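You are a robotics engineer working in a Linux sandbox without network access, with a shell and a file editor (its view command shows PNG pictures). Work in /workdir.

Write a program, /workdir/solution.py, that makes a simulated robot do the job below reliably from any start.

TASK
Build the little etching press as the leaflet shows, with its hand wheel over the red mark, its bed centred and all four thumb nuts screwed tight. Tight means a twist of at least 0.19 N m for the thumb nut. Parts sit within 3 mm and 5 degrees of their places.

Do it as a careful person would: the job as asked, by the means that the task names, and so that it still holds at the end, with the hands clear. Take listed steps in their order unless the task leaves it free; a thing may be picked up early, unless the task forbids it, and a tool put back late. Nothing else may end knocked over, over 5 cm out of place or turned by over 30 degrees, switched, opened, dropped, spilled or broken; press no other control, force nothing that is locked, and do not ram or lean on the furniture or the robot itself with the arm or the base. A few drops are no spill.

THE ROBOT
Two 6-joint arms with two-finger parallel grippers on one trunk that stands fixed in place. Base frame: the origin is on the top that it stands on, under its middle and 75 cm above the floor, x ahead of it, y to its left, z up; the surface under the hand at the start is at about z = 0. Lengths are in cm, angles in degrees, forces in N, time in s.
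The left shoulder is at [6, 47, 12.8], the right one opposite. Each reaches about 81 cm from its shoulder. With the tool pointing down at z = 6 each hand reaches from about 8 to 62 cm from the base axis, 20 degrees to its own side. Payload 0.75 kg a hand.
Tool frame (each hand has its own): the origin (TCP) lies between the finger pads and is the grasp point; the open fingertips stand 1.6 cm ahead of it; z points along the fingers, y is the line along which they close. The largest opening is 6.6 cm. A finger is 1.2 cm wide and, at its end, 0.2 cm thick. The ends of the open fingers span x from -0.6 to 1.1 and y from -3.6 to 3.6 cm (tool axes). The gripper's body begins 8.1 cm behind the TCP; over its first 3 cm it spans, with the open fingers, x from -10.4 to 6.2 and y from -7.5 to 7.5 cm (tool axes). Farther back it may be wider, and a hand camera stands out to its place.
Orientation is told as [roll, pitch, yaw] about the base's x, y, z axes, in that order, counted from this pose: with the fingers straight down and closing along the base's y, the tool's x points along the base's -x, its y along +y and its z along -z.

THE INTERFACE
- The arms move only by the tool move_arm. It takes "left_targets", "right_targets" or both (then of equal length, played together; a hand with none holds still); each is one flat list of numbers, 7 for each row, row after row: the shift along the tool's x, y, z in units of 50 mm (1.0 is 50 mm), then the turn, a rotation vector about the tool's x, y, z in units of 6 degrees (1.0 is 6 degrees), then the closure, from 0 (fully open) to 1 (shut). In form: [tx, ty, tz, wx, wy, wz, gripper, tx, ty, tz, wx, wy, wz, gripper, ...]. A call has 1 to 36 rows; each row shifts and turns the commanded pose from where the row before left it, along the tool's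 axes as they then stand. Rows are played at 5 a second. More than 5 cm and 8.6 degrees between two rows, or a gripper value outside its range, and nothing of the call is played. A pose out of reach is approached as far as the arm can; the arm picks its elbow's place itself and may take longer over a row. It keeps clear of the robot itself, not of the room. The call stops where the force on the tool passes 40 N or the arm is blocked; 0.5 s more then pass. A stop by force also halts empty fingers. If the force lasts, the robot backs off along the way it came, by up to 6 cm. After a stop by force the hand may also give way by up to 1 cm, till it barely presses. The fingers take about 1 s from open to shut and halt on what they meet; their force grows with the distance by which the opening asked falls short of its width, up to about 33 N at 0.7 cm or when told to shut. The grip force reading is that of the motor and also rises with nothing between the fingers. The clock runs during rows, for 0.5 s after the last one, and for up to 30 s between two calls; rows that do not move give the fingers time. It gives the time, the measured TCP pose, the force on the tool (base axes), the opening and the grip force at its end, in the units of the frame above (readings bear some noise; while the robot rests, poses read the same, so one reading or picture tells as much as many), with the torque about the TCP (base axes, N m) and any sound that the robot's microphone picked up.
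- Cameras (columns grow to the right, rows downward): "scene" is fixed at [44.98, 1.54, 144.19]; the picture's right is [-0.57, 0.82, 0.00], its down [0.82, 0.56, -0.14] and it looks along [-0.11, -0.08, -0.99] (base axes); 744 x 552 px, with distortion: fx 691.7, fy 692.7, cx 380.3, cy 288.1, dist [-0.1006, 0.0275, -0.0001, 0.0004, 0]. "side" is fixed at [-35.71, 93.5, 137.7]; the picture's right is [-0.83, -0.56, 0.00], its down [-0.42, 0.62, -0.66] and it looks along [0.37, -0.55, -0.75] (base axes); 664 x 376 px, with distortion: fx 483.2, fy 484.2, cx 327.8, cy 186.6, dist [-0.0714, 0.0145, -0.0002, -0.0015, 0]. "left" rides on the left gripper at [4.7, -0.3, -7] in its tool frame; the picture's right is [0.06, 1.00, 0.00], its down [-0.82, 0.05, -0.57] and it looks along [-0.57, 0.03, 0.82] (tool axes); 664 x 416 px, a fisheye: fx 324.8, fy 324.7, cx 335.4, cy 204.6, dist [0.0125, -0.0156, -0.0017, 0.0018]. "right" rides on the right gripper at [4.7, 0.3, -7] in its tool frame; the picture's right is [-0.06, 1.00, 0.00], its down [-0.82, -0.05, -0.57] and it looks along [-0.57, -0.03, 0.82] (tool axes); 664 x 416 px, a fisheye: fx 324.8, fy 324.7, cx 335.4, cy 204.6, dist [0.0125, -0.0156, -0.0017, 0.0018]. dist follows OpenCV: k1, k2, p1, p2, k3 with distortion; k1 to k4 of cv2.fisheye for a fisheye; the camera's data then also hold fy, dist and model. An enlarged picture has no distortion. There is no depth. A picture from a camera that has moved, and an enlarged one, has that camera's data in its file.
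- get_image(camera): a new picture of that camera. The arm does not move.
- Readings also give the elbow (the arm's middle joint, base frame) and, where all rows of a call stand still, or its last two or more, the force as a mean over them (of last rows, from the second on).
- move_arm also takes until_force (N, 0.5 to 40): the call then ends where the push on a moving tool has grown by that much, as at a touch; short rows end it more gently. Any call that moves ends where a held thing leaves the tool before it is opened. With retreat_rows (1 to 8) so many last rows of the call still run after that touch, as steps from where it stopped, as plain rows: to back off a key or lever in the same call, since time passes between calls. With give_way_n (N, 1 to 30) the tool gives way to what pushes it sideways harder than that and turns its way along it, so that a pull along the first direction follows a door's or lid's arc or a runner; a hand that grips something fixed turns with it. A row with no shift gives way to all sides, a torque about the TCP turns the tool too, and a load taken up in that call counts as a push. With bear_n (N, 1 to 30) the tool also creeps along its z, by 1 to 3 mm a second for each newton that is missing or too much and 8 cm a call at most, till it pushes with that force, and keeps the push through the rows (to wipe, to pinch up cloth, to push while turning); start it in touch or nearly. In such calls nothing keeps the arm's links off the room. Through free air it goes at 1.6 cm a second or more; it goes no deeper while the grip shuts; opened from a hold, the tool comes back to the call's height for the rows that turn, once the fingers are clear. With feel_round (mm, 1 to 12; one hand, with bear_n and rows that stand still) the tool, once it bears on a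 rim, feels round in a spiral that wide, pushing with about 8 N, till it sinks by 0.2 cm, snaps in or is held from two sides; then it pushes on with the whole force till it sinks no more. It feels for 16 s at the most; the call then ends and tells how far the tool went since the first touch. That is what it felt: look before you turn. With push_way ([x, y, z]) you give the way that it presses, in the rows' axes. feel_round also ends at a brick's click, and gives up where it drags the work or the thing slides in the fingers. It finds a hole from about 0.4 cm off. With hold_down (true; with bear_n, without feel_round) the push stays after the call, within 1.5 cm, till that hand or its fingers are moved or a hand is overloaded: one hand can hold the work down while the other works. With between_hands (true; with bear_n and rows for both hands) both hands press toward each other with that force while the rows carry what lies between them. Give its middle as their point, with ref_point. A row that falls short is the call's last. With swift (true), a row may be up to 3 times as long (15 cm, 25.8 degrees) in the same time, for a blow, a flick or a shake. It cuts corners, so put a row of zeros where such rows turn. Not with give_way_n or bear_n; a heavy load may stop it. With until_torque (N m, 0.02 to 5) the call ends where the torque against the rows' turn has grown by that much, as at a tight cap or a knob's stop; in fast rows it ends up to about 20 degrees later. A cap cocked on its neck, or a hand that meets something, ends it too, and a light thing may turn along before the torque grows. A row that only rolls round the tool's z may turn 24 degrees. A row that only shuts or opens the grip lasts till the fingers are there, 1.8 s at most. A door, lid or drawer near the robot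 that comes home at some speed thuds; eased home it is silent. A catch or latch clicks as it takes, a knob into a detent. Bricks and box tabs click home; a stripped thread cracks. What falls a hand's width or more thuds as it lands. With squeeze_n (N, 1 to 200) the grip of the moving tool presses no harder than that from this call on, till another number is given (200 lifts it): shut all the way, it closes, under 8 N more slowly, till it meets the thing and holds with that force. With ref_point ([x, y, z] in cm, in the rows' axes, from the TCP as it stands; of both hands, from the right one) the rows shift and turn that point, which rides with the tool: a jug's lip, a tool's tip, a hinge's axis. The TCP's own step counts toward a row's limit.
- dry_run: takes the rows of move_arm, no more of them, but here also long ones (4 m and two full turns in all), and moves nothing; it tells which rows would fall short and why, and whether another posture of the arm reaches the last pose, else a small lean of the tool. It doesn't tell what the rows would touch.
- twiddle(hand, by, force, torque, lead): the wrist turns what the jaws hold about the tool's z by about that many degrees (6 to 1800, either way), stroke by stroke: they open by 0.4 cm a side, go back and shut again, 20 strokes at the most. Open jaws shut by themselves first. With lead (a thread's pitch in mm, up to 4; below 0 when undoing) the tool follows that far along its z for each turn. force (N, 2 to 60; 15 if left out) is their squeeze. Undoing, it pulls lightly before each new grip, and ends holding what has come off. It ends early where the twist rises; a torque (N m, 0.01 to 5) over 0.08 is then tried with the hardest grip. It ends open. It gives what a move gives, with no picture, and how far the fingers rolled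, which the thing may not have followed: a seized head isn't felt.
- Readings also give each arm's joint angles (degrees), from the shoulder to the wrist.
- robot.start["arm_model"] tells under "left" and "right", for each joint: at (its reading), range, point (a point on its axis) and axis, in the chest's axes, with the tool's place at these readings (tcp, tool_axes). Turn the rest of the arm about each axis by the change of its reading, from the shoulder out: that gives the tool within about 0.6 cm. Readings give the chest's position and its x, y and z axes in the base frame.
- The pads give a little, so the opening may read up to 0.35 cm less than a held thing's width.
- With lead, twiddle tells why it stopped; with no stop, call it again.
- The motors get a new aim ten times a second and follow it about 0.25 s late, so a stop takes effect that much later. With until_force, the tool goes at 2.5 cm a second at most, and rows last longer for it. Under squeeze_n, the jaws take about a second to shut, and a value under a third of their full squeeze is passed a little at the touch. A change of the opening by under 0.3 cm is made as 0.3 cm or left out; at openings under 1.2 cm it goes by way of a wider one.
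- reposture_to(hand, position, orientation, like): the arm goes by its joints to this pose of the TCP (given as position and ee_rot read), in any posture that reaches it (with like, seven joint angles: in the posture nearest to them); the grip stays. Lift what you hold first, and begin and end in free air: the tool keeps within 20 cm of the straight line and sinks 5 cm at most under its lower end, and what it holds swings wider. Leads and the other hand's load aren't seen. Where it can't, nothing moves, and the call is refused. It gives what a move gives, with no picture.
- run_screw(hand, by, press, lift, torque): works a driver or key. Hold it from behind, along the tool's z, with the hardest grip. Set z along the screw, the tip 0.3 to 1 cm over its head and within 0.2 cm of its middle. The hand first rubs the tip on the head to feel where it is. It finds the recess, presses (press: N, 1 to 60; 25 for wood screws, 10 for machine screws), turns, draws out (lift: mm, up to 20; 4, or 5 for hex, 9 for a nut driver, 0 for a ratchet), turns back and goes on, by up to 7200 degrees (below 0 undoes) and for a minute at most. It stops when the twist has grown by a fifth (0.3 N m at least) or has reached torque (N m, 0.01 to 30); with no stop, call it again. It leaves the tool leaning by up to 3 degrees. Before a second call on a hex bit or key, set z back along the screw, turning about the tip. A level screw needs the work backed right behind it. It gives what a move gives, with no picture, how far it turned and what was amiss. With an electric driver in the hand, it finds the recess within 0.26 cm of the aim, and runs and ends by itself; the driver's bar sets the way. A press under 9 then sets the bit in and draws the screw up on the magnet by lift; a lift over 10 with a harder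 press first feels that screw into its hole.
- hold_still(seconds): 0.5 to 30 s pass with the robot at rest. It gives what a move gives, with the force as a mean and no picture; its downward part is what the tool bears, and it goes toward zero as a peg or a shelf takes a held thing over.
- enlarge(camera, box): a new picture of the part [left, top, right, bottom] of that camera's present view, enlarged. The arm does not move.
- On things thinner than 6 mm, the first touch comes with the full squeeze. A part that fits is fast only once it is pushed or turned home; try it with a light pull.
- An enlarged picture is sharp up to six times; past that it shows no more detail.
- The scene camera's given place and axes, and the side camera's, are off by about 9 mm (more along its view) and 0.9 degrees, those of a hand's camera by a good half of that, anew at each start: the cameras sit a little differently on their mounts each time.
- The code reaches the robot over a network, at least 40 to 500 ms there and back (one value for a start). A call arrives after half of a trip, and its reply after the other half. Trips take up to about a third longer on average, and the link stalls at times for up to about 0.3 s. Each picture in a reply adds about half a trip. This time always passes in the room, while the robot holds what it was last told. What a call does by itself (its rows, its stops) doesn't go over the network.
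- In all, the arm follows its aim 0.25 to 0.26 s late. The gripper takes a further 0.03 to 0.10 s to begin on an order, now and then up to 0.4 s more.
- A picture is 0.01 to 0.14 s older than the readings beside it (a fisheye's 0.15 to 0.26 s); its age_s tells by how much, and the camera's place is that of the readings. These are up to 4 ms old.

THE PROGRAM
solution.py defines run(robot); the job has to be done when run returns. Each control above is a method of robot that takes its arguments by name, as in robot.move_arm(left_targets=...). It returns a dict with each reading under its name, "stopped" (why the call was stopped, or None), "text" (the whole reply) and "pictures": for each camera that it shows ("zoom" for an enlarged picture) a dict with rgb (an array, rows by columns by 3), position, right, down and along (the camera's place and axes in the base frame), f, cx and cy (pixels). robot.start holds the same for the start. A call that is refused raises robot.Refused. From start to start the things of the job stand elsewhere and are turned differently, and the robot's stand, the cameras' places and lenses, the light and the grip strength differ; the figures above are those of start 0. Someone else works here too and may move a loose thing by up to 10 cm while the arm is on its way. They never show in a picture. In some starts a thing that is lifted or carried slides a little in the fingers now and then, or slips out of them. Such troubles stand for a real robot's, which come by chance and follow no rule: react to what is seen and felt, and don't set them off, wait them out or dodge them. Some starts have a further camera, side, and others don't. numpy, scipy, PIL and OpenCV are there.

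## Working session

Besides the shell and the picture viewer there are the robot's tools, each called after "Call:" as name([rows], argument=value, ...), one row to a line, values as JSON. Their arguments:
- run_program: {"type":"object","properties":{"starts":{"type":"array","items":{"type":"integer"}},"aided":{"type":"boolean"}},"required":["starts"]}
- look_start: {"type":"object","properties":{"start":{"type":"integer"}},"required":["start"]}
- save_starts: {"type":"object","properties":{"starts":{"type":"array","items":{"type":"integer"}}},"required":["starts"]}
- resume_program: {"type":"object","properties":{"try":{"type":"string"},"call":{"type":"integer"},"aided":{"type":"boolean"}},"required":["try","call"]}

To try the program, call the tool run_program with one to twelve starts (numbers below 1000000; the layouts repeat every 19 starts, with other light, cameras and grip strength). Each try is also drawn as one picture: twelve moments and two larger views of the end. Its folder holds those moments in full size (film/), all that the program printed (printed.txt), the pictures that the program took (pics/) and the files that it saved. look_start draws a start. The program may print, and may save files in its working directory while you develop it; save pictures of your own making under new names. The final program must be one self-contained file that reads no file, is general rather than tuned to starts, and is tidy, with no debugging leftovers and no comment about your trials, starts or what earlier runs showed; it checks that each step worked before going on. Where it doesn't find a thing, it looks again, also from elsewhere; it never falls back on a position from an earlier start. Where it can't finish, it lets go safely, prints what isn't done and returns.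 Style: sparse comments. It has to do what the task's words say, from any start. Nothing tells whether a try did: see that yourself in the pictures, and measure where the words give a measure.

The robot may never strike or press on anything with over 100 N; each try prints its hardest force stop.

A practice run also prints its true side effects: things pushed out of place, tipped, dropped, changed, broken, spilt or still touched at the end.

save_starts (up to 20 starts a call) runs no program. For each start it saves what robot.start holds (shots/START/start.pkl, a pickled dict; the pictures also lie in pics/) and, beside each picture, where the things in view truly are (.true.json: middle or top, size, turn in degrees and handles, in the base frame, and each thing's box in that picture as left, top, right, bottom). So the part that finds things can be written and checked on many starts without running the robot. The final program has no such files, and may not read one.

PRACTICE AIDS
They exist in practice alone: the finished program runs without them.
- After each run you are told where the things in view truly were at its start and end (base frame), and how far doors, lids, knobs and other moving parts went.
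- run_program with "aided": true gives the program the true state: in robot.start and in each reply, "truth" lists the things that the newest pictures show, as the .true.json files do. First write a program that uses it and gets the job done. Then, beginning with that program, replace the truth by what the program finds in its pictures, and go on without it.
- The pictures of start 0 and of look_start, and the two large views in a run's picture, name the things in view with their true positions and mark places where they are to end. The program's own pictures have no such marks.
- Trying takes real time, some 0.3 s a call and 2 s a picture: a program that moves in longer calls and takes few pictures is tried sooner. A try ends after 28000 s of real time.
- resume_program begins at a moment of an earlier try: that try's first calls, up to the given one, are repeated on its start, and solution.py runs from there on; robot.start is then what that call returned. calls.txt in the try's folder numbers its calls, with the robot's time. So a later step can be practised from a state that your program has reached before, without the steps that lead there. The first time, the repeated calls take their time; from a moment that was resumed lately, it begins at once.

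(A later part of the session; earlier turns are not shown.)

```bash
cd /workdir && ls -la . src dev && cat src/10_geom.py src/20_shapes.py
```

```text
.:
total 80
drwxr-xr-x  8 agent agent  4096 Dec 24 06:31 .
drwxr-xr-x 22 root  root   4096 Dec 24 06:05 ..
drwxr-xr-x  2 agent agent  4096 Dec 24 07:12 dev
drwxr-xr-x  2 agent agent  4096 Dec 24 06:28 pics
drwxr-xr-x 17 agent agent  4096 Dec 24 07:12 runs
drwxr-xr-x 21 agent agent  4096 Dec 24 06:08 shots
-rw-r--r--  1 agent agent 37031 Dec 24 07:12 solution.py
drwxr-xr-x  2 agent agent  4096 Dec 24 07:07 src
drwxr-xr-x  3 agent agent  4096 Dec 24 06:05 start0
-rw-r--r--  1 agent agent   621 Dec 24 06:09 tab.py

dev:
total 1084
drwxr-xr-x 2 agent agent   4096 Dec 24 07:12 .
drwxr-xr-x 8 agent agent   4096 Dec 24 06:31 ..
-rw-r--r-- 1 agent agent   2718 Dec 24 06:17 ba0.py
-rw-r--r-- 1 agent agent    390 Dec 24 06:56 build.py
-rw-r--r-- 1 agent agent 992336 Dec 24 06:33 cal1.pkl
-rw-r--r-- 1 agent agent   1155 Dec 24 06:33 cal1.py
-rw-r--r-- 1 agent agent   2805 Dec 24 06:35 cal2.py
-rw-r--r-- 1 agent agent   1790 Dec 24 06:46 cal3.py
-rw-r--r-- 1 agent agent   3304 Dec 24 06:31 common.py
-rw-r--r-- 1 agent agent    865 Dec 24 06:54 fing1.py
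-rw-r--r-- 1 agent agent   2189 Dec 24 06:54 fing2.py
-rw-r--r-- 1 agent agent   1245 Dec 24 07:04 fr1.py
-rw-r--r-- 1 agent agent   1820 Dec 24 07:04 fr2.py
-rw-r--r-- 1 agent agent   1570 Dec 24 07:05 fr3.py
-rw-r--r-- 1 agent agent    746 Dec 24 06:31 geo1.py
-rw-r--r-- 1 agent agent   2081 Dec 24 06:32 geo2.py
-rw-r--r-- 1 agent agent   1203 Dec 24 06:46 kin.py
-rw-r--r-- 1 agent agent   4785 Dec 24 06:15 lib0.py
-rw-r--r-- 1 agent agent    665 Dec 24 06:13 mont.py
-rw-r--r-- 1 agent agent   1156 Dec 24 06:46 mounts.pkl
-rw-r--r-- 1 agent agent   5797 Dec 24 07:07 p_cal.py
-rw-r--r-- 1 agent agent   1292 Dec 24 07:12 p_fine.py
-rw-r--r-- 1 agent agent   2973 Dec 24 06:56 p_fric.py
-rw-r--r-- 1 agent agent   1039 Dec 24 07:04 plot.py
-rw-r--r-- 1 agent agent   1267 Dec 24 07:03 room.py
-rw-r--r-- 1 agent agent   4613 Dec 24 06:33 shapes_p.py

src:
total 52
drwxr-xr-x 2 agent agent  4096 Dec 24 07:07 .
drwxr-xr-x 8 agent agent  4096 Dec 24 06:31 ..
-rw-r--r-- 1 agent agent  6571 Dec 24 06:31 10_geom.py
-rw-r--r-- 1 agent agent  4071 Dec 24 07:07 20_shapes.py
-rw-r--r-- 1 agent agent 11069 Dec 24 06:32 30_vision.py
-rw-r--r-- 1 agent agent  9740 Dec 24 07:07 40_arm.py
-rw-r--r-- 1 agent agent  4285 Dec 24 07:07 50_plan.py
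"""Builds the little etching press. Lengths are in cm and angles in degrees; poses are 4 x 4 matrices."""
import itertools

import cv2
import numpy as np
from scipy.optimize import least_squares
from scipy.spatial import ConvexHull
from scipy.spatial.transform import Rotation

X, Y, Z = np.eye(3)
DOWN = np.diag([-1.0, 1.0, -1.0])
RNG = np.random.default_rng(0)


# ---------------------------------------------------------------- geometry

def rot(v):
    return cv2.Rodrigues(np.radians(np.array(v, float)))[0]


def rotvec(R):
    return np.degrees(Rotation.from_matrix(R[:3, :3]).as_rotvec())


def frame(p=(0, 0, 0), R=None):
    T = np.eye(4)
    T[:3, 3] = p
    if R is not None:
        T[:3, :3] = R
    return T


def inv(T):
    return frame(-T[:3, :3].T @ T[:3, 3], T[:3, :3].T)


def apply(T, P):
    return np.asarray(P, float) @ T[:3, :3].T + T[:3, 3]


def norm(v):
    return np.linalg.norm(v, axis=-1)


def unit(v):
    v = np.asarray(v, float)
    return v / (norm(v)[..., None] + 1e-12)


def angle(a, b):
    return np.degrees(np.arccos(np.clip(unit(a) @ unit(b), -1, 1)))


def heading(v):
    return np.degrees(np.arctan2(v[1], v[0]))


def twist(d, pivot):
    """The motion that turns by d[3:] about pivot and shifts by d[:3]."""
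    R = rot(d[3:])
    return frame(pivot - R @ pivot + d[:3], R)


def gap(A, B):
    """The shift and turn that take pose B to pose A."""
    return np.r_[A[:3, 3] - B[:3, 3], rotvec(A[:3, :3] @ B[:3, :3].T)]


def shifted(T, d):
    return frame(T[:3, 3] + d, T[:3, :3])


def swing(a, b):
    """The least rotation that takes direction a to direction b."""
    n = np.cross(unit(a), unit(b))
    return rot(unit(n) * angle(a, b)) if norm(n) > 1e-9 else np.eye(3)


def between(A, B, step, turn):
    """Poses on the straight way from A to B, without A."""
    d = gap(B, A)
    n = max(1, int(np.ceil(max(norm(d[:3]) / step, norm(d[3:]) / turn))))
    return [frame(A[:3, 3] + d[:3] * i / n, rot(d[3:] * i / n) @ A[:3, :3]) for i in range(1, n + 1)]


def across(axis):
    a = unit(np.cross(axis, X if abs(axis[0]) < 0.9 else Y))
    return a, np.cross(axis, a)


def circle(centre, axis, r, n):
    a, b = across(unit(axis))
    t = np.arange(n)[:, None] * 2 * np.pi / n
    return centre + r * (a * np.cos(t) + b * np.sin(t)), b * np.cos(t) - a * np.sin(t)


def corners(lo, hi):
    return np.array(list(itertools.product(*zip(lo, hi))), float)


class Shape:
    """A thing's visible edges (sharp ones and outlines of round bodies) and the convex solids that it fills."""

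    def __init__(self, spacing=0.25):
        self.spacing = spacing
        self.edges = np.zeros((0, 8))    # point, tangent, radius of the round body, colour
        self.solids = []
        self.hull = np.zeros((0, 3))

    def add(self, P, T, r, colour):
        rows = np.c_[P, np.broadcast_to(T, P.shape), np.full(len(P), r), np.full(len(P), COLOURS.index(colour))]
        self.edges = np.r_[self.edges, rows]

    def line(self, a, b, colour, r=0.0, spacing=None):
        a, b = np.array(a, float), np.array(b, float)
        n = max(2, int(round(norm(b - a) / (spacing or self.spacing) + 0.13)))
        P = a + (b - a) * (np.arange(n)[:, None] + 0.8) / (n + 0.6)
        for side in ((r, -r) if r else (0,)):
            self.add(P, unit(b - a), side, colour)

    def lines(self, points, colour, **more):
            self.line(a, b, colour, **more)

    def ring(self, centre, axis, r, colour, n=20):
        self.add(*circle(np.array(centre, float), axis, r, n), 0, colour)

    def solid(self, points):
        planes = ConvexHull(points).equations
        _, first = np.unique(planes.round(5), axis=0, return_index=True)
        centre = np.mean(points, 0)
        self.solids.append((planes[first], centre, norm(points - centre).max()))
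        self.hull = np.r_[self.hull, points]

    def box(self, lo, hi, colour=None):
        P = corners(lo, hi)
        self.solid(P)
        for a, b in itertools.combinations(P, 2):
            if colour and np.count_nonzero(a != b) == 1:
                self.line(a, b, colour)

    def drum(self, a, b, r, colour=None, bevel=0.0, ends=(0, 1), n=20, spacing=None):
        a, b = np.array(a, float), np.array(b, float)
        axis = unit(b - a)
        self.solid(np.r_[circle(a + axis * bevel, axis, r, 12)[0], circle(b - axis * bevel, axis, r, 12)[0]])
        if colour:
            self.line(a + axis * bevel, b - axis * bevel, colour, r, spacing)
            for end in ends:
                self.ring((a, b)[end], axis, r - bevel, colour, n)

    def include(self, other, T):
        E = other.edges.copy()
        E[:, :3], E[:, 3:6] = apply(T, E[:, :3]), E[:, 3:6] @ T[:3, :3].T
        self.edges = np.r_[self.edges, E]
        self.solids += [(planes @ inv(T), apply(T, centre), size) for planes, centre, size in other.solids]
        self.hull = np.r_[self.hull, apply(T, other.hull)]
        return self

    def outline(self, eye):
        """Edge points, tangents and colours as seen from eye."""
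        P, T, r = self.edges[:, :3], self.edges[:, 3:6], self.edges[:, 6:7]
        sight = eye - P
        sight = sight - T * np.sum(sight * T, 1, keepdims=True)
        lean = np.clip(np.abs(r) / (norm(sight)[:, None] + 1e-9), 0, 1)
        sight = unit(sight)
        return P + r * np.sqrt(1 - lean ** 2) * np.cross(T, sight) + np.abs(r) * lean * sight, T, self.edges[:, 7].astype(int)

    def hides(self, eye, P, margin=-0.04):
        hidden = np.zeros(len(P), bool)
        ray = P - eye
        for planes, centre, size in self.solids:
            t = np.clip(ray @ (centre - eye) / np.sum(ray * ray, 1), 0, 1)
            near = np.flatnonzero(~hidden & (norm(eye + t[:, None] * ray - centre) < size + max(margin, 0)))
            if len(near):
                start = planes[:, :3] @ eye + planes[:, 3] - margin
                rate = ray[near] @ planes[:, :3].T + 1e-12
                t = -start / rate
                enter = np.where(rate < 0, t, 0).max(1)
                leave = np.where(rate > 0, t, 1).min(1)
                hidden[near] = np.maximum(enter, 0) < np.minimum(leave, 1)
        return hidden

    def distance(self, P, cap=2.0):
        """About how far each point lies outside the solids."""
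        d = np.full(len(P), cap)
        for planes, centre, size in self.solids:
            near = np.flatnonzero(norm(P - centre) < size + cap)
            if len(near):
                d[near] = np.minimum(d[near], (P[near] @ planes[:, :3].T + planes[:, 3]).max(1))
        return d


# ---------------------------------------------------------------- the kit and the gripper

COLOURS = ("any", "teal", "red", "gold", "cream", "dark")
MAT, PLATE = 0.8, 2.0    # heights over the table
POST_TOP = 10.38
TIP, OPEN = 1.6, 6.6
PAD = 0.35    # the middle of the pads along the tool's x


def base_shape():
    s = Shape(0.4)
    s.box((-9.93, -7.43, -1.2), (9.93, 7.43, -0.03))
    x, y, r = 9.78, 7.28, 0.19
    s.lines([(x, y, -r), (-x, y, -r), (-x, -y, -r), (x, -y, -r), (x, y, -r)], "dark", r=r, spacing=0.6)
    for a, b in itertools.product((-1, 1), repeat=2):
        foot = np.array([3 * a, 5 * b, 0])
        s.drum(foot, foot + Z * (POST_TOP - 0.1), 0.393)
        s.line(foot + Z * 0.3, foot + Z * (POST_TOP - 0.2), "any", 0.393)
        s.ring(foot + Z * POST_TOP, Z, 0.3, "any", 12)
        x, top, floor = 7.5 * a, 4.02, 2.72
        s.box((x - 1.2, 3 * b, 0), (x + 1.2, 3.8 * b, floor))
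        for k in (-1, 1):
            s.box((x + 0.335 * k, 3 * b, 0), (x + 1.2 * k, 3.8 * b, top))
            s.line((x + 1.2 * k, 3 * b, top), (x + 1.2 * k, 3.8 * b, top), "dark")
            for y in (3 * b, 3.8 * b):
                s.lines([(x + 1.2 * k, y, 0), (x + 1.2 * k, y, top), (x + 0.535 * k, y, top)], "dark")
                s.lines([(x, y, floor), (x + 0.335 * k, y, floor), (x + 0.335 * k, y, top - 0.2)], "dark")
    for colour, x0, x1, y0, y1 in (("red", -2.015, 2.015, -7.305, -6.275), ("gold", -9.7, -8.285, -2.505, 2.505)):
        s.lines([(x, y, 0.02) for x, y in ((x0, y0), (x1, y0), (x1, y1), (x0, y1), (x0, y0))], colour, spacing=0.2)
    return s


def block_shape():
    s = Shape()
    s.box((-4.2, -0.9, -1.5), (4.2, 0.9, 0.2))
    for a in (-1, 1):
        s.box((0.65 * a, -0.9, -1.5), (4.2 * a, 0.9, 1.5))
        for z in (-1.5, 1.5):
            s.line((4.2 * a, -0.9, z), (4.2 * a, 0.9, z), "teal")
            s.ring((3 * a, 0, z), Z, 0.48, "teal")
        for y in (-0.9, 0.9):
            s.lines([(0, y, -1.5), (4.2 * a, y, -1.5), (4.2 * a, y, 1.5), (0.85 * a, y, 1.5)], "teal")
            s.line((0.65 * a, y, 0.5), (0.65 * a, y, 1.3), "teal")
            s.line((0, y, 0.2), (0.35 * a, y, 0.2), "teal")
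    return s


def bar_shape():
    s = Shape()
    s.box((-4.2, -0.9, -0.5), (4.2, 0.9, 0.5), "cream")
    for a, b in itertools.product((-1, 1), repeat=2):
        s.ring((3 * a, 0, 0.5 * b), Z, 0.48, "cream")
    return s


def bed_shape():
    s = Shape(0.4)
    s.box((-10, -2.9, -0.6), (10, 2.9, 0.6), "cream")
    return s


def sleeve_shape():
    s = Shape(0.15)
    s.drum(-0.7 * Z, 0.7 * Z, 0.8, "any", n=28)
    for z in (-0.7, 0.7):
        s.ring(z * Z, Z, 0.45, "any")
    return s


def nut_shape():
    s = Shape(0.15)
    s.drum(-0.17 * Z, 0.85 * Z, 1.19, "gold", n=28)
    s.drum(-0.85 * Z, -0.17 * Z, 0.8, "gold", ends=(0,))
    for z in (-0.85, 0.85):
        s.ring(z * Z, Z, 0.42, "gold")
    return s


def roller_shape(r, half, axle, end, colour, wheel=False):
    s = Shape()
    s.drum(-half * Y, half * Y, r, colour, 0.2)
    s.drum(half * Y, end * Y, axle, "any", ends=(1,), n=12)
    s.drum(-half * Y, -(7.9 if wheel else end) * Y, axle, "any", ends=() if wheel else (1,), n=12)
    if wheel:
        s.drum(-7.9 * Y, -9.2 * Y, 2.8, "red", 0.15, n=36)
    return s


def finger_shape(opening):
    s = Shape()
    sections = ((TIP, -0.2, 0.9, 0, 0.2), (-4, -2, 2.1, 0.45, 2.4), (-5, -2.4, 2.9, 0.5, 2.5), (-6.5, -2.4, 2.9, 0.5, 2.5))
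    for k in (-1, 1):
        s.solid(np.array([(x, k * (opening / 2 + y), z) for z, x0, x1, y0, y1 in sections for x in (x0, x1) for y in (y0, y1)]))
    return s


BASE = base_shape()


def hand_shape(opening):
    s = finger_shape(opening)
    for k in (-1, 1):
        s.box((-2.4, k * (opening / 2 + 0.4), -8.2), (2.6, k * (opening / 2 + 2.8), -6.2))
    s.box((-2.7, -7.5, -11.2), (2.7, 7.5, -8.1))
    s.box((2.5, -1.2, -9.5), (6.2, 1.2, -7.0))
    s.solid(np.array([(x, y, z) for x, z in ((-2.5, -9), (-7.5, -8.1), (-10.4, -10), (-9, -13.5), (-2.5, -13)) for y in (-2.5, 2.5)]))
    s.box((-3.5, -3.5, -23), (3.5, 3.5, -11))
    return s
```

```bash
cd /workdir && cat src/30_vision.py src/40_arm.py
```

```text
# ---------------------------------------------------------------- pictures

def ramp(x, lo, hi):
    return np.clip((x - lo) / (hi - lo), 0, 1)


def likeness(rgb, colour):
    """How well pixels match a colour, from 0 to 1."""
    r, g, b = (rgb[..., i] + 4 for i in range(3))
    if colour == "teal":
        return ramp(np.minimum(g, 1.15 * b) / r, 1.25, 1.55)
    if colour == "red":
        return ramp(r / np.maximum(g, b), 1.9, 2.6)
    if colour == "gold":
        return ramp(r / b, 2.1, 2.9) * ramp(g / r, 0.38, 0.48) * ramp(r, 25, 45)
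    if colour == "cream":
        return ramp(b / r, 0.6, 0.68) * ramp(r / b, 0.98, 1.04) * ramp(g, 95, 135)
    if colour == "dark":
        return ramp(-np.maximum(r, np.maximum(g, b)), -125, -95)
    return np.ones_like(r)


class View:
    """A picture with its camera's pose (x right, y down, z along)."""

    def __init__(self, picture):
        self.rgb = np.asarray(picture["rgb"])
        axes = np.array([picture["right"], picture["down"], picture["along"]], float).T
        self.T = frame(picture["position"], Rotation.from_matrix(axes).as_matrix())
        self.f = np.array([picture["f"], picture.get("fy", picture["f"])])
        self.c = np.array([picture["cx"], picture["cy"]])
        self.dist = picture.get("dist")
        self.fisheye = picture.get("model") == "fisheye"
        self.size = np.array(self.rgb.shape[1::-1])
        self.smooth = cv2.GaussianBlur(self.rgb.astype(np.float32), (0, 0), 0.8)
        self.tone = np.sqrt(self.smooth + 6) * 10
        self.blind = []    # shapes that hide things from this camera, with their poses in its frame
        self.maps = {}

    def bend(self, r):
        k = self.dist
        if self.fisheye:
            t = np.arctan(r)
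            return t * (1 + k[0] * t ** 2 + k[1] * t ** 4 + k[2] * t ** 6 + k[3] * t ** 8)
        return r if k is None else r * (1 + k[0] * r ** 2 + k[1] * r ** 4)

    def project(self, P):
        Q = apply(inv(self.T), P)
        u = Q[..., :2] / np.maximum(Q[..., 2:], 1e-3)
        r = norm(u)[..., None] + 1e-9
        return u * self.bend(r) / r * self.f + self.c

    def rays(self, uv):
        u = (np.asarray(uv, float) - self.c) / self.f
        r = norm(u)[..., None] + 1e-9
        table = np.tan(np.linspace(0, 1.3 if self.fisheye else 1.1, 600))
        u = u / r * np.interp(r, self.bend(table), table)
        return unit(np.concatenate([u, np.ones_like(r)], -1)) @ self.T[:3, :3].T

    def ground(self, uv, z):
        ray = self.rays(uv)
        return self.T[:3, 3] + ray * ((z - self.T[2, 3]) / np.minimum(ray[..., 2:], -0.02))

    def covers(self, P, border=4):
        uv = self.project(P)
        ahead = unit(P - self.T[:3, 3]) @ self.T[:3, 2] > 0.55
        return ahead & (uv > border).all(-1) & (uv < self.size - 1 - border).all(-1)

    def sees(self, P, others=()):
        seen = self.covers(P)
        for shape, T in [(shape, self.T @ T) for shape, T in self.blind] + list(others):
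            back = inv(T)
            seen[seen] = ~shape.hides(apply(back, self.T[:3, 3]), apply(back, P[seen]), 0.06)
        return seen

    def sample(self, image, uv):
        uv = np.asarray(uv, np.float32)
        return cv2.remap(image, uv[..., 0], uv[..., 1], cv2.INTER_LINEAR, borderMode=cv2.BORDER_REPLICATE)

    def edge_maps(self, colour, level):
        """For eight directions, how near an edge of that colour is, in cells of 2 ** level pixels."""
        if (colour, level) not in self.maps:
            if level == 0:
                gx, gy = (cv2.Sobel(self.tone, cv2.CV_32F, *d, scale=1 / 8) for d in ((1, 0), (0, 1)))
                xx, yy, xy = (gx * gx).sum(2), (gy * gy).sum(2), (gx * gy).sum(2)
                power = np.sqrt(xx + yy)
                power = power ** 2 / (power ** 2 + (2.5 + 2 * np.median(power)) ** 2)
                power *= 0.1 + 0.9 * cv2.dilate(likeness(self.smooth, colour), np.ones((5, 5)))
                way = np.arctan2(2 * xy, xx - yy)
                self.maps[colour, "raw", 0] = [power * ramp(np.cos(way - k * np.pi / 4), 0.55, 0.9) for k in range(8)]
            else:
                self.edge_maps(colour, level - 1)
                self.maps[colour, "raw", level] = [cv2.dilate(m, np.ones((2, 2)), anchor=(0, 0))[::2, ::2]
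                                                   for m in self.maps[colour, "raw", level - 1]]
            self.maps[colour, level] = np.array([cv2.GaussianBlur(cv2.dilate(m, np.ones((2, 2))) if level else m, (0, 0), 0.9)
                                                 for m in self.maps[colour, "raw", level]], np.float32)
        return self.maps[colour, level]


class Trace:
    """The edges of a shape that one view shows, and how they move in the picture with the shape's pose."""

    def __init__(self, view, shape, T, pivot, others):
        eye = apply(inv(T), view.T[:3, 3])
        P, tangent, colour = shape.outline(eye)
        keep = np.flatnonzero(view.sees(apply(T, P), others))
        beyond = P + 0.3 * unit(P - eye) * (shape.edges[:, 6:7] != 0)
        keep = keep[~shape.hides(eye, beyond[keep])]
        P, tangent = apply(T, P[keep]), tangent[keep] @ T[:3, :3].T
        uv = view.project(P)
        G = np.stack([view.project(P + 1e-3 * a) - uv for a in (X, Y, Z)], -1) / 1e-3
        along = np.einsum("nij,nj->ni", G, tangent)
        clear = norm(along) > 0.12 * norm(G.reshape(-1, 6))
        self.view, self.index, self.uv, self.colour = view, keep[clear], uv[clear], colour[keep[clear]]
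        self.normal = unit(along[clear])[:, ::-1] * [1, -1]
        G, arm = G[clear], (P[clear] - pivot)[:, None]
        self.J = np.concatenate([G, np.radians(np.cross(arm, G))], -1)
        self.Jn = np.einsum("ni,nij->nj", self.normal, self.J)

    def support(self, twists, level):
        total = np.zeros(len(twists))
        way = np.round(np.arctan2(self.normal[:, 1], self.normal[:, 0]) * 8 / np.pi).astype(int) % 8
        every = 1 + len(self.uv) // 250
        for colour in np.unique(self.colour):
            maps = self.view.edge_maps(COLOURS[colour], level)
            i = np.flatnonzero(self.colour == colour)[::every]
            uv = self.uv[i] + (twists @ self.J[i].reshape(-1, 6).T).reshape(len(twists), -1, 2)
            uv = np.clip(np.round(uv / 2 ** level), 0, np.array(maps.shape[:0:-1]) - 1).astype(int)
            total += every * maps[way[i], uv[..., 1], uv[..., 0]].sum(1)
        return total

    def measure(self, reach):
        """Along each normal: the offset of the likeliest edge, and its strength from 0 to 1."""
        t = np.arange(-reach - 3, reach + 4)
        line = self.uv[:, None] + self.normal[:, None] * t[:, None]
        side = self.normal[:, None, ::-1] * [1, -1]
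        tone = sum(self.view.sample(self.view.tone, line + s * side) for s in (-1.5, 0, 1.5)) / 3
        rgb = self.view.sample(self.view.smooth, line)
        match = np.zeros(rgb.shape[:2])
        for colour in np.unique(self.colour):
            match[self.colour == colour] = likeness(rgb[self.colour == colour], COLOURS[colour])
        slope = norm(tone[:, 2:] - tone[:, :-2]) / 2
        before, here, after = slope[:, 1:-3], slope[:, 2:-2], slope[:, 3:-1]
        strength = here ** 2 / (here ** 2 + 2.5 ** 2) * (0.1 + 0.9 * np.maximum(match[:, :-6], match[:, 6:]))
        strength *= (here >= before) & (here > after)
        rank = strength * (1 + 0.12 * np.log(here + 1)) * np.exp(-(t[3:-3] / reach) ** 2)
        i, j = np.arange(len(rank)), rank.argmax(1)
        curve = np.minimum(before[i, j] - 2 * here[i, j] + after[i, j], -1e-6)
        return t[3:-3][j] + np.clip(0.5 * (before[i, j] - after[i, j]) / curve, -0.5, 0.5), strength[i, j]


class Fit:
    """Lays a shape's edges on those in the views. The columns of prior are the twists about pivot by which T may be off."""

    def __init__(self, views, shape, T, prior, pivot=None, others=(), search=True):
        self.views, self.shape, self.others = views, shape, others
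        self.start, self.prior = T, prior
        self.pivot = T[:3, 3].copy() if pivot is None else pivot
        self.x = np.zeros(prior.shape[1])
        self.T, self.score, self.count = T, 0.0, 0
        self.cov = prior @ prior.T
        if search:
            self.search()
        self.refine()

    def traces(self):
        self.T = twist(self.prior @ self.x, self.pivot) @ self.start
        pivot = self.pivot + (self.prior @ self.x)[:3]
        found = [Trace(view, self.shape, self.T, pivot, self.others) for view in self.views]
        return [trace for trace in found if len(trace.uv) > 3]

    def search(self):
        spread = np.eye(len(self.x))
        for _ in range(2):
            traces = self.traces()
            if not traces:
                return
            count = sum(len(trace.uv) for trace in traces)
            crowd = self.x + 1.3 * RNG.normal(size=(1500, len(self.x))) @ spread.T
            crowd[0] = self.x
            blur = [np.sqrt(np.mean(np.sum((trace.Jn @ self.prior @ spread) ** 2, 1))) for trace in traces]
            stiff = sum((trace.Jn @ self.prior).T @ (trace.Jn @ self.prior) / b ** 2 for trace, b in zip(traces, blur)) / count
            for share in (0.3, 0.15, 0.08, 0.04, 0.04):
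                levels = [int(np.clip(np.round(np.log2(share * b + 1e-9)), 0, 5)) for b in blur]
                worth = sum(trace.support((crowd - self.x) @ self.prior.T, level) for trace, level in zip(traces, levels))
                worth = worth / count - 0.004 * np.sum(crowd ** 2, 1)
                best = crowd[np.argsort(-worth)[:60]]
                jitter = np.linalg.cholesky(np.linalg.inv(stiff * len(self.x) / share ** 2 + 6 * np.eye(len(self.x))))
                crowd = np.r_[best, np.repeat(best, 10, 0) + RNG.normal(size=(600, len(self.x))) @ jitter.T]
            self.x = best[0]
            spread = 0.25 * spread

    def refine(self):
        for reach, width in ((7, 3.0), (4, 1.5), (3, 0.9), (3, 0.7)):
            traces = self.traces()
            if not traces:
                return
            offset, strength = np.concatenate([trace.measure(reach) for trace in traces], 1)
            J = np.concatenate([trace.Jn for trace in traces]) @ self.prior
            step = np.zeros(len(self.x))
            for _ in range(5):
                weight = 0.4 * strength / (1 + ((offset - J @ step) / width) ** 2) ** 2
                H = J.T @ (weight[:, None] * J) + np.eye(len(step))
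                step = np.linalg.solve(H, J.T @ (weight * offset) - self.x)
            self.x = self.x + step
        self.T = twist(self.prior @ self.x, self.pivot) @ self.start
        self.cov = self.prior @ np.linalg.inv(H) @ self.prior.T
        self.count = len(offset)
        self.score = float(np.mean(strength * np.exp(-((offset - J @ step) / 1.3) ** 2)))


def loose(shift, turn, R=None):
    """A prior of independent shifts and turns, along the axes of R."""
    prior = np.diag(np.r_[np.broadcast_to(shift, 3), np.broadcast_to(turn, 3)]).astype(float)
    return np.kron(np.eye(2), np.eye(3) if R is None else R[:3, :3]) @ prior[:, np.diag(prior) > 0]


# ---------------------------------------------------------------- the arms

HAND = np.array([[0.0, 0, 1], [0, 1, 0], [-1, 0, 0]])


def forward(Q, lengths):
    """Tool poses, from the shoulder, for rows of waist, shoulder, elbow and three wrist angles."""
    Q = np.atleast_2d(Q)
    upper = Rotation.from_euler("ZY", Q[:, :2], degrees=True)
    fore = Rotation.from_euler("ZY", np.c_[Q[:, 0], Q[:, 1] + Q[:, 2]], degrees=True)
    hand = fore * Rotation.from_euler("XYX", Q[:, 3:], degrees=True)
    T = np.tile(np.eye(4), (len(Q), 1, 1))
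    T[:, :3, :3] = hand.as_matrix() @ HAND
    T[:, :3, 3] = sum(length * link.apply(X) for length, link in zip(lengths, (upper, fore, hand)))
    return T


def inverse(T, lengths):
    """The angles with the elbow up and the wrist bent down; nan where out of reach."""
    T = np.reshape(T, (-1, 4, 4))
    a, b, c = lengths
    W = T[:, :3, 3] - c * T[:, :3, 2]
    with np.errstate(invalid="ignore"):
        elbow = np.arccos((norm(W) ** 2 - a * a - b * b) / (2 * a * b))
    waist = np.arctan2(W[:, 1], W[:, 0])
    shoulder = -np.arctan2(W[:, 2], norm(W[:, :2])) - np.arctan2(b * np.sin(elbow), a + b * np.cos(elbow))
    M = Rotation.from_euler("ZY", np.c_[waist, np.nan_to_num(shoulder + elbow)]).inv().as_matrix() @ T[:, :3, :3] @ HAND.T
    wrist = np.arctan2(M[:, 1, 0], -M[:, 2, 0]), np.arccos(np.clip(M[:, 0, 0], -1, 1)), np.arctan2(M[:, 0, 1], M[:, 0, 2])
    return np.degrees(np.column_stack([waist, shoulder, elbow, *wrist]))


class Link:
    """The robot, with its newest readings."""

    def __init__(self, robot):
        self.robot, self.last = robot, dict(robot.start)

    def call(self, control, **arguments):
        reply = getattr(self.robot, control)(**arguments)
        self.last.update(reply)
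        return reply

    def picture(self, camera, box=None):
        if box is None:
            return View(self.call("get_image", camera=camera)["pictures"][camera])
        return View(self.call("enlarge", camera=camera, box=[int(round(v)) for v in box])["pictures"]["zoom"])


class Body:
    """An arm's true geometry: how its joints' zeros, its foot and its camera differ from what is read."""

    DOUBT = np.r_[0.7, 0.7, 0.7, 2, 2, 1.5, 1, 1, 0.2, 0.3, 0.3, 0.4, 0.4, 0.7, 0.35, 0.35, 0.35]

    def __init__(self, shoulder, lengths, camera):
        self.shoulder, self.lengths, self.stated = shoulder, lengths, camera
        self.sightings = []
        self.set(np.zeros(17))

    def set(self, x):
        self.x, self.zero = x, x[:6]
        self.foot = frame(self.shoulder + x[6:9], rot([x[9], x[10], 0]))
        self.camera = self.stated @ frame(x[11:14], rot(x[14:]))

    def poses(self, Q):
        return self.foot @ forward(Q + self.zero, self.lengths)

    def joints(self, T):
        return inverse(inv(self.foot) @ np.asarray(T), self.lengths) - self.zero

    def learn(self, q, camera, cov):
        """Takes in where the camera truly was at the joint angles q."""
        noise = cov + np.diag(np.repeat([0.02, 0.05], 3) ** 2)
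        self.sightings.append((q, camera, np.linalg.inv(np.linalg.cholesky(noise))))
        Q, seen, weight = map(np.array, zip(*self.sightings))

        def misfit(x):
            self.set(x * self.DOUBT)
            T = self.poses(Q) @ self.camera
            turn = Rotation.from_matrix(seen[:, :3, :3] @ T[:, :3, :3].transpose(0, 2, 1)).as_rotvec(degrees=True)
            return np.r_[np.einsum("nij,nj->ni", weight, np.c_[seen[:, :3, 3] - T[:, :3, 3], turn]).ravel(), x]

        best = least_squares(misfit, self.x / self.DOUBT, loss="soft_l1", f_scale=2.5, max_nfev=12)
        self.doubt = np.linalg.inv(best.jac.T @ best.jac) * np.outer(self.DOUBT, self.DOUBT)
        return np.abs(misfit(best.x)[:-17]).reshape(-1, 6).max(1)


class Stopped(Exception):
    """A move did not go through."""


class Arm:
    """One arm: its rows, the sag and friction of its joints, and its camera."""

    def __init__(self, link, name):
        self.link, self.name = link, name
        model = link.last["arm_model"][name]
        points = np.array(model["point"])
        self.shoulder = points[1] + link.last["chest position"]
        self.side = np.sign(self.shoulder[1])
        self.lengths = norm(np.diff([points[1], points[3], points[5], model["tcp"]], axis=0))
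        self.lens = View(link.last["pictures"][name])
        self.body = Body(self.shoulder, self.lengths, inv(self.reading) @ self.lens.T)
        real = [0, 1, 3, 4, 5, 6]
        self.limits = np.array(model["range"])[real].T + (self.q - np.array(model["at"])[real]) * [0, 1, 1, 0, 1, 0]
        self.closure = 0.0
        self.order = self.aim = None
        self.way, self.bias = np.zeros(6), np.zeros(6)

    def read(self, key):
        return self.link.last[f"{self.name}_{key}"]

    @property
    def reading(self):
        return frame(self.read("position"), Rotation.from_euler("xyz", self.read("ee_rot"), degrees=True).as_matrix() @ DOWN)

    @property
    def q(self):
        return inverse(shifted(self.reading, -self.shoulder), self.lengths)[0]

    @property
    def pose(self):
        return self.body.poses(self.q)[0]

    def lead(self, Q, way):
        """By how much the aim has to lead the joints, against weight and friction."""
        Q = np.atleast_2d(Q)
        upper, fore, roll, pitch = np.radians([Q[:, 1], Q[:, 1] + Q[:, 2], Q[:, 3], Q[:, 4]])
        out = np.cos(fore) * np.cos(pitch) - np.sin(fore) * np.sin(pitch) * np.cos(roll)
        upper, fore, none = np.cos(upper), np.cos(fore), 0 * out
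        sag = np.c_[none, -1.08 * upper - 0.5 * fore - 0.3 * out, -0.65 * fore - 0.3 * out,
                    0.6 * np.sin(roll) * np.sin(pitch), -0.35 * out, none]
        return sag + way * (np.array([0.21, 0.3, 0.28, 0.1, 0.1, 0.36]) + 0.42 * np.abs(sag))

    def command(self, control, **arguments):
        try:
            reply = self.link.call(control, **arguments)
        except self.link.robot.Refused as refusal:
            raise Stopped(str(refusal))
        if reply["stopped"] or any("out of reach" in key for key in reply):
            self.order = None
            raise Stopped(reply["stopped"] or "out of reach")
        return reply

    def anchor(self):
        """Gives the arm a known commanded pose where it stands."""
        self.way, self.bias = np.zeros(6), np.zeros(6)
        self.aim = self.q + self.lead(self.q, 0)[0]
        order = shifted(forward(self.aim, self.lengths)[0], self.shoulder)
        angles = Rotation.from_matrix(order[:3, :3] @ DOWN).as_euler("xyz", degrees=True)
        self.command("reposture_to", hand=self.name, position=order[:3, 3].tolist(), orientation=angles.tolist(),
                     like=list(self.read("joint angles")))
        self.order = order

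    def play(self, aims, **options):
        rows = []
        for T in frame(self.shoulder) @ forward(aims, self.lengths):
            for pose in between(self.order, T, 4.9, 8.4):
                step = inv(self.order) @ pose
                rows += [*step[:3, 3] / 5, *rotvec(step) / 6, self.closure]
                self.order = pose
        self.aim = np.atleast_2d(aims)[-1]
        for i in range(0, len(rows), 7 * 36):
            self.command("move_arm", **{f"{self.name}_targets": [float(v) for v in rows[i:i + 7 * 36]]}, **options)

    def follow(self, Q, speed=3.5, rest=0):
        """Goes along a path of joint angles, at up to speed cm a row."""
        if self.order is None:
            self.anchor()
        Q = np.r_[[self.q], np.atleast_2d(Q)]
        if not np.isfinite(Q).all():
            raise Stopped("out of reach")
        T = forward(Q, self.lengths)
        turn = Rotation.from_matrix(T[1:, :3, :3] @ T[:-1, :3, :3].transpose(0, 2, 1)).magnitude()
        rows = np.r_[0, np.cumsum(np.maximum(norm(np.diff(T[:, :3, 3], axis=0)) / speed, np.degrees(turn) / 7) + 1e-6)]
        pace = np.r_[0.5, np.ones(int(rows[-1])), 0.4] if rows[-1] > 1 else np.ones(1)
        at = np.r_[0, np.cumsum(pace)] / pace.sum() * rows[-1]
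        Q = np.column_stack([np.interp(at, rows, joint) for joint in Q.T])
        aims, mark = [], Q[0]
        for q in Q[1:]:
            moved = np.abs(q - mark) > [0.03, 0.04, 0.05, 0.1, 0.1, 0.15]
            self.way, mark = np.where(moved, np.sign(q - mark), self.way), np.where(moved, q, mark)
            aims.append(q + self.lead(q, self.way)[0] + self.bias)
        self.play(aims + aims[-1:] * rest)

    def trim(self):
        """In free air: takes up what the readings show of the lead that is needed."""
        if self.order is not None:
            self.bias = np.clip(self.aim - self.q - self.lead(self.q, self.way)[0], -2, 2)

    def glide(self, T, speed=2.0, rest=0):
        self.follow(self.body.joints(between(self.pose, T, 0.5, 2)), speed, rest)

    def settle(self, T, within=0.06, tries=6):
        """Brings the tool to T in free air."""
        for _ in range(tries):
            miss = gap(T, self.pose)
            if norm(miss[:3] * [1, 1, 0.4]) < within and norm(miss[3:]) < 8 * within:
                return True
            self.trim()
            self.glide(T)
        return False

    def grip(self, opening, **options):
        if self.order is None:
            self.anchor()
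        self.closure = float(np.clip(1 - opening / OPEN, 0, 1))
        self.play([self.aim], **options)
        return self.read("grip_width")

    def mount(self, view, q):
        tool = self.body.poses(q)[0]
        view.T = tool @ self.body.camera
        view.blind = [(finger_shape(self.read("grip_width")), inv(self.body.camera))]
        return view

    def look(self, box=None):
        view = self.link.picture(self.name, box)
        view.q, view.arm = self.q, self
        return self.mount(view, self.q)
```

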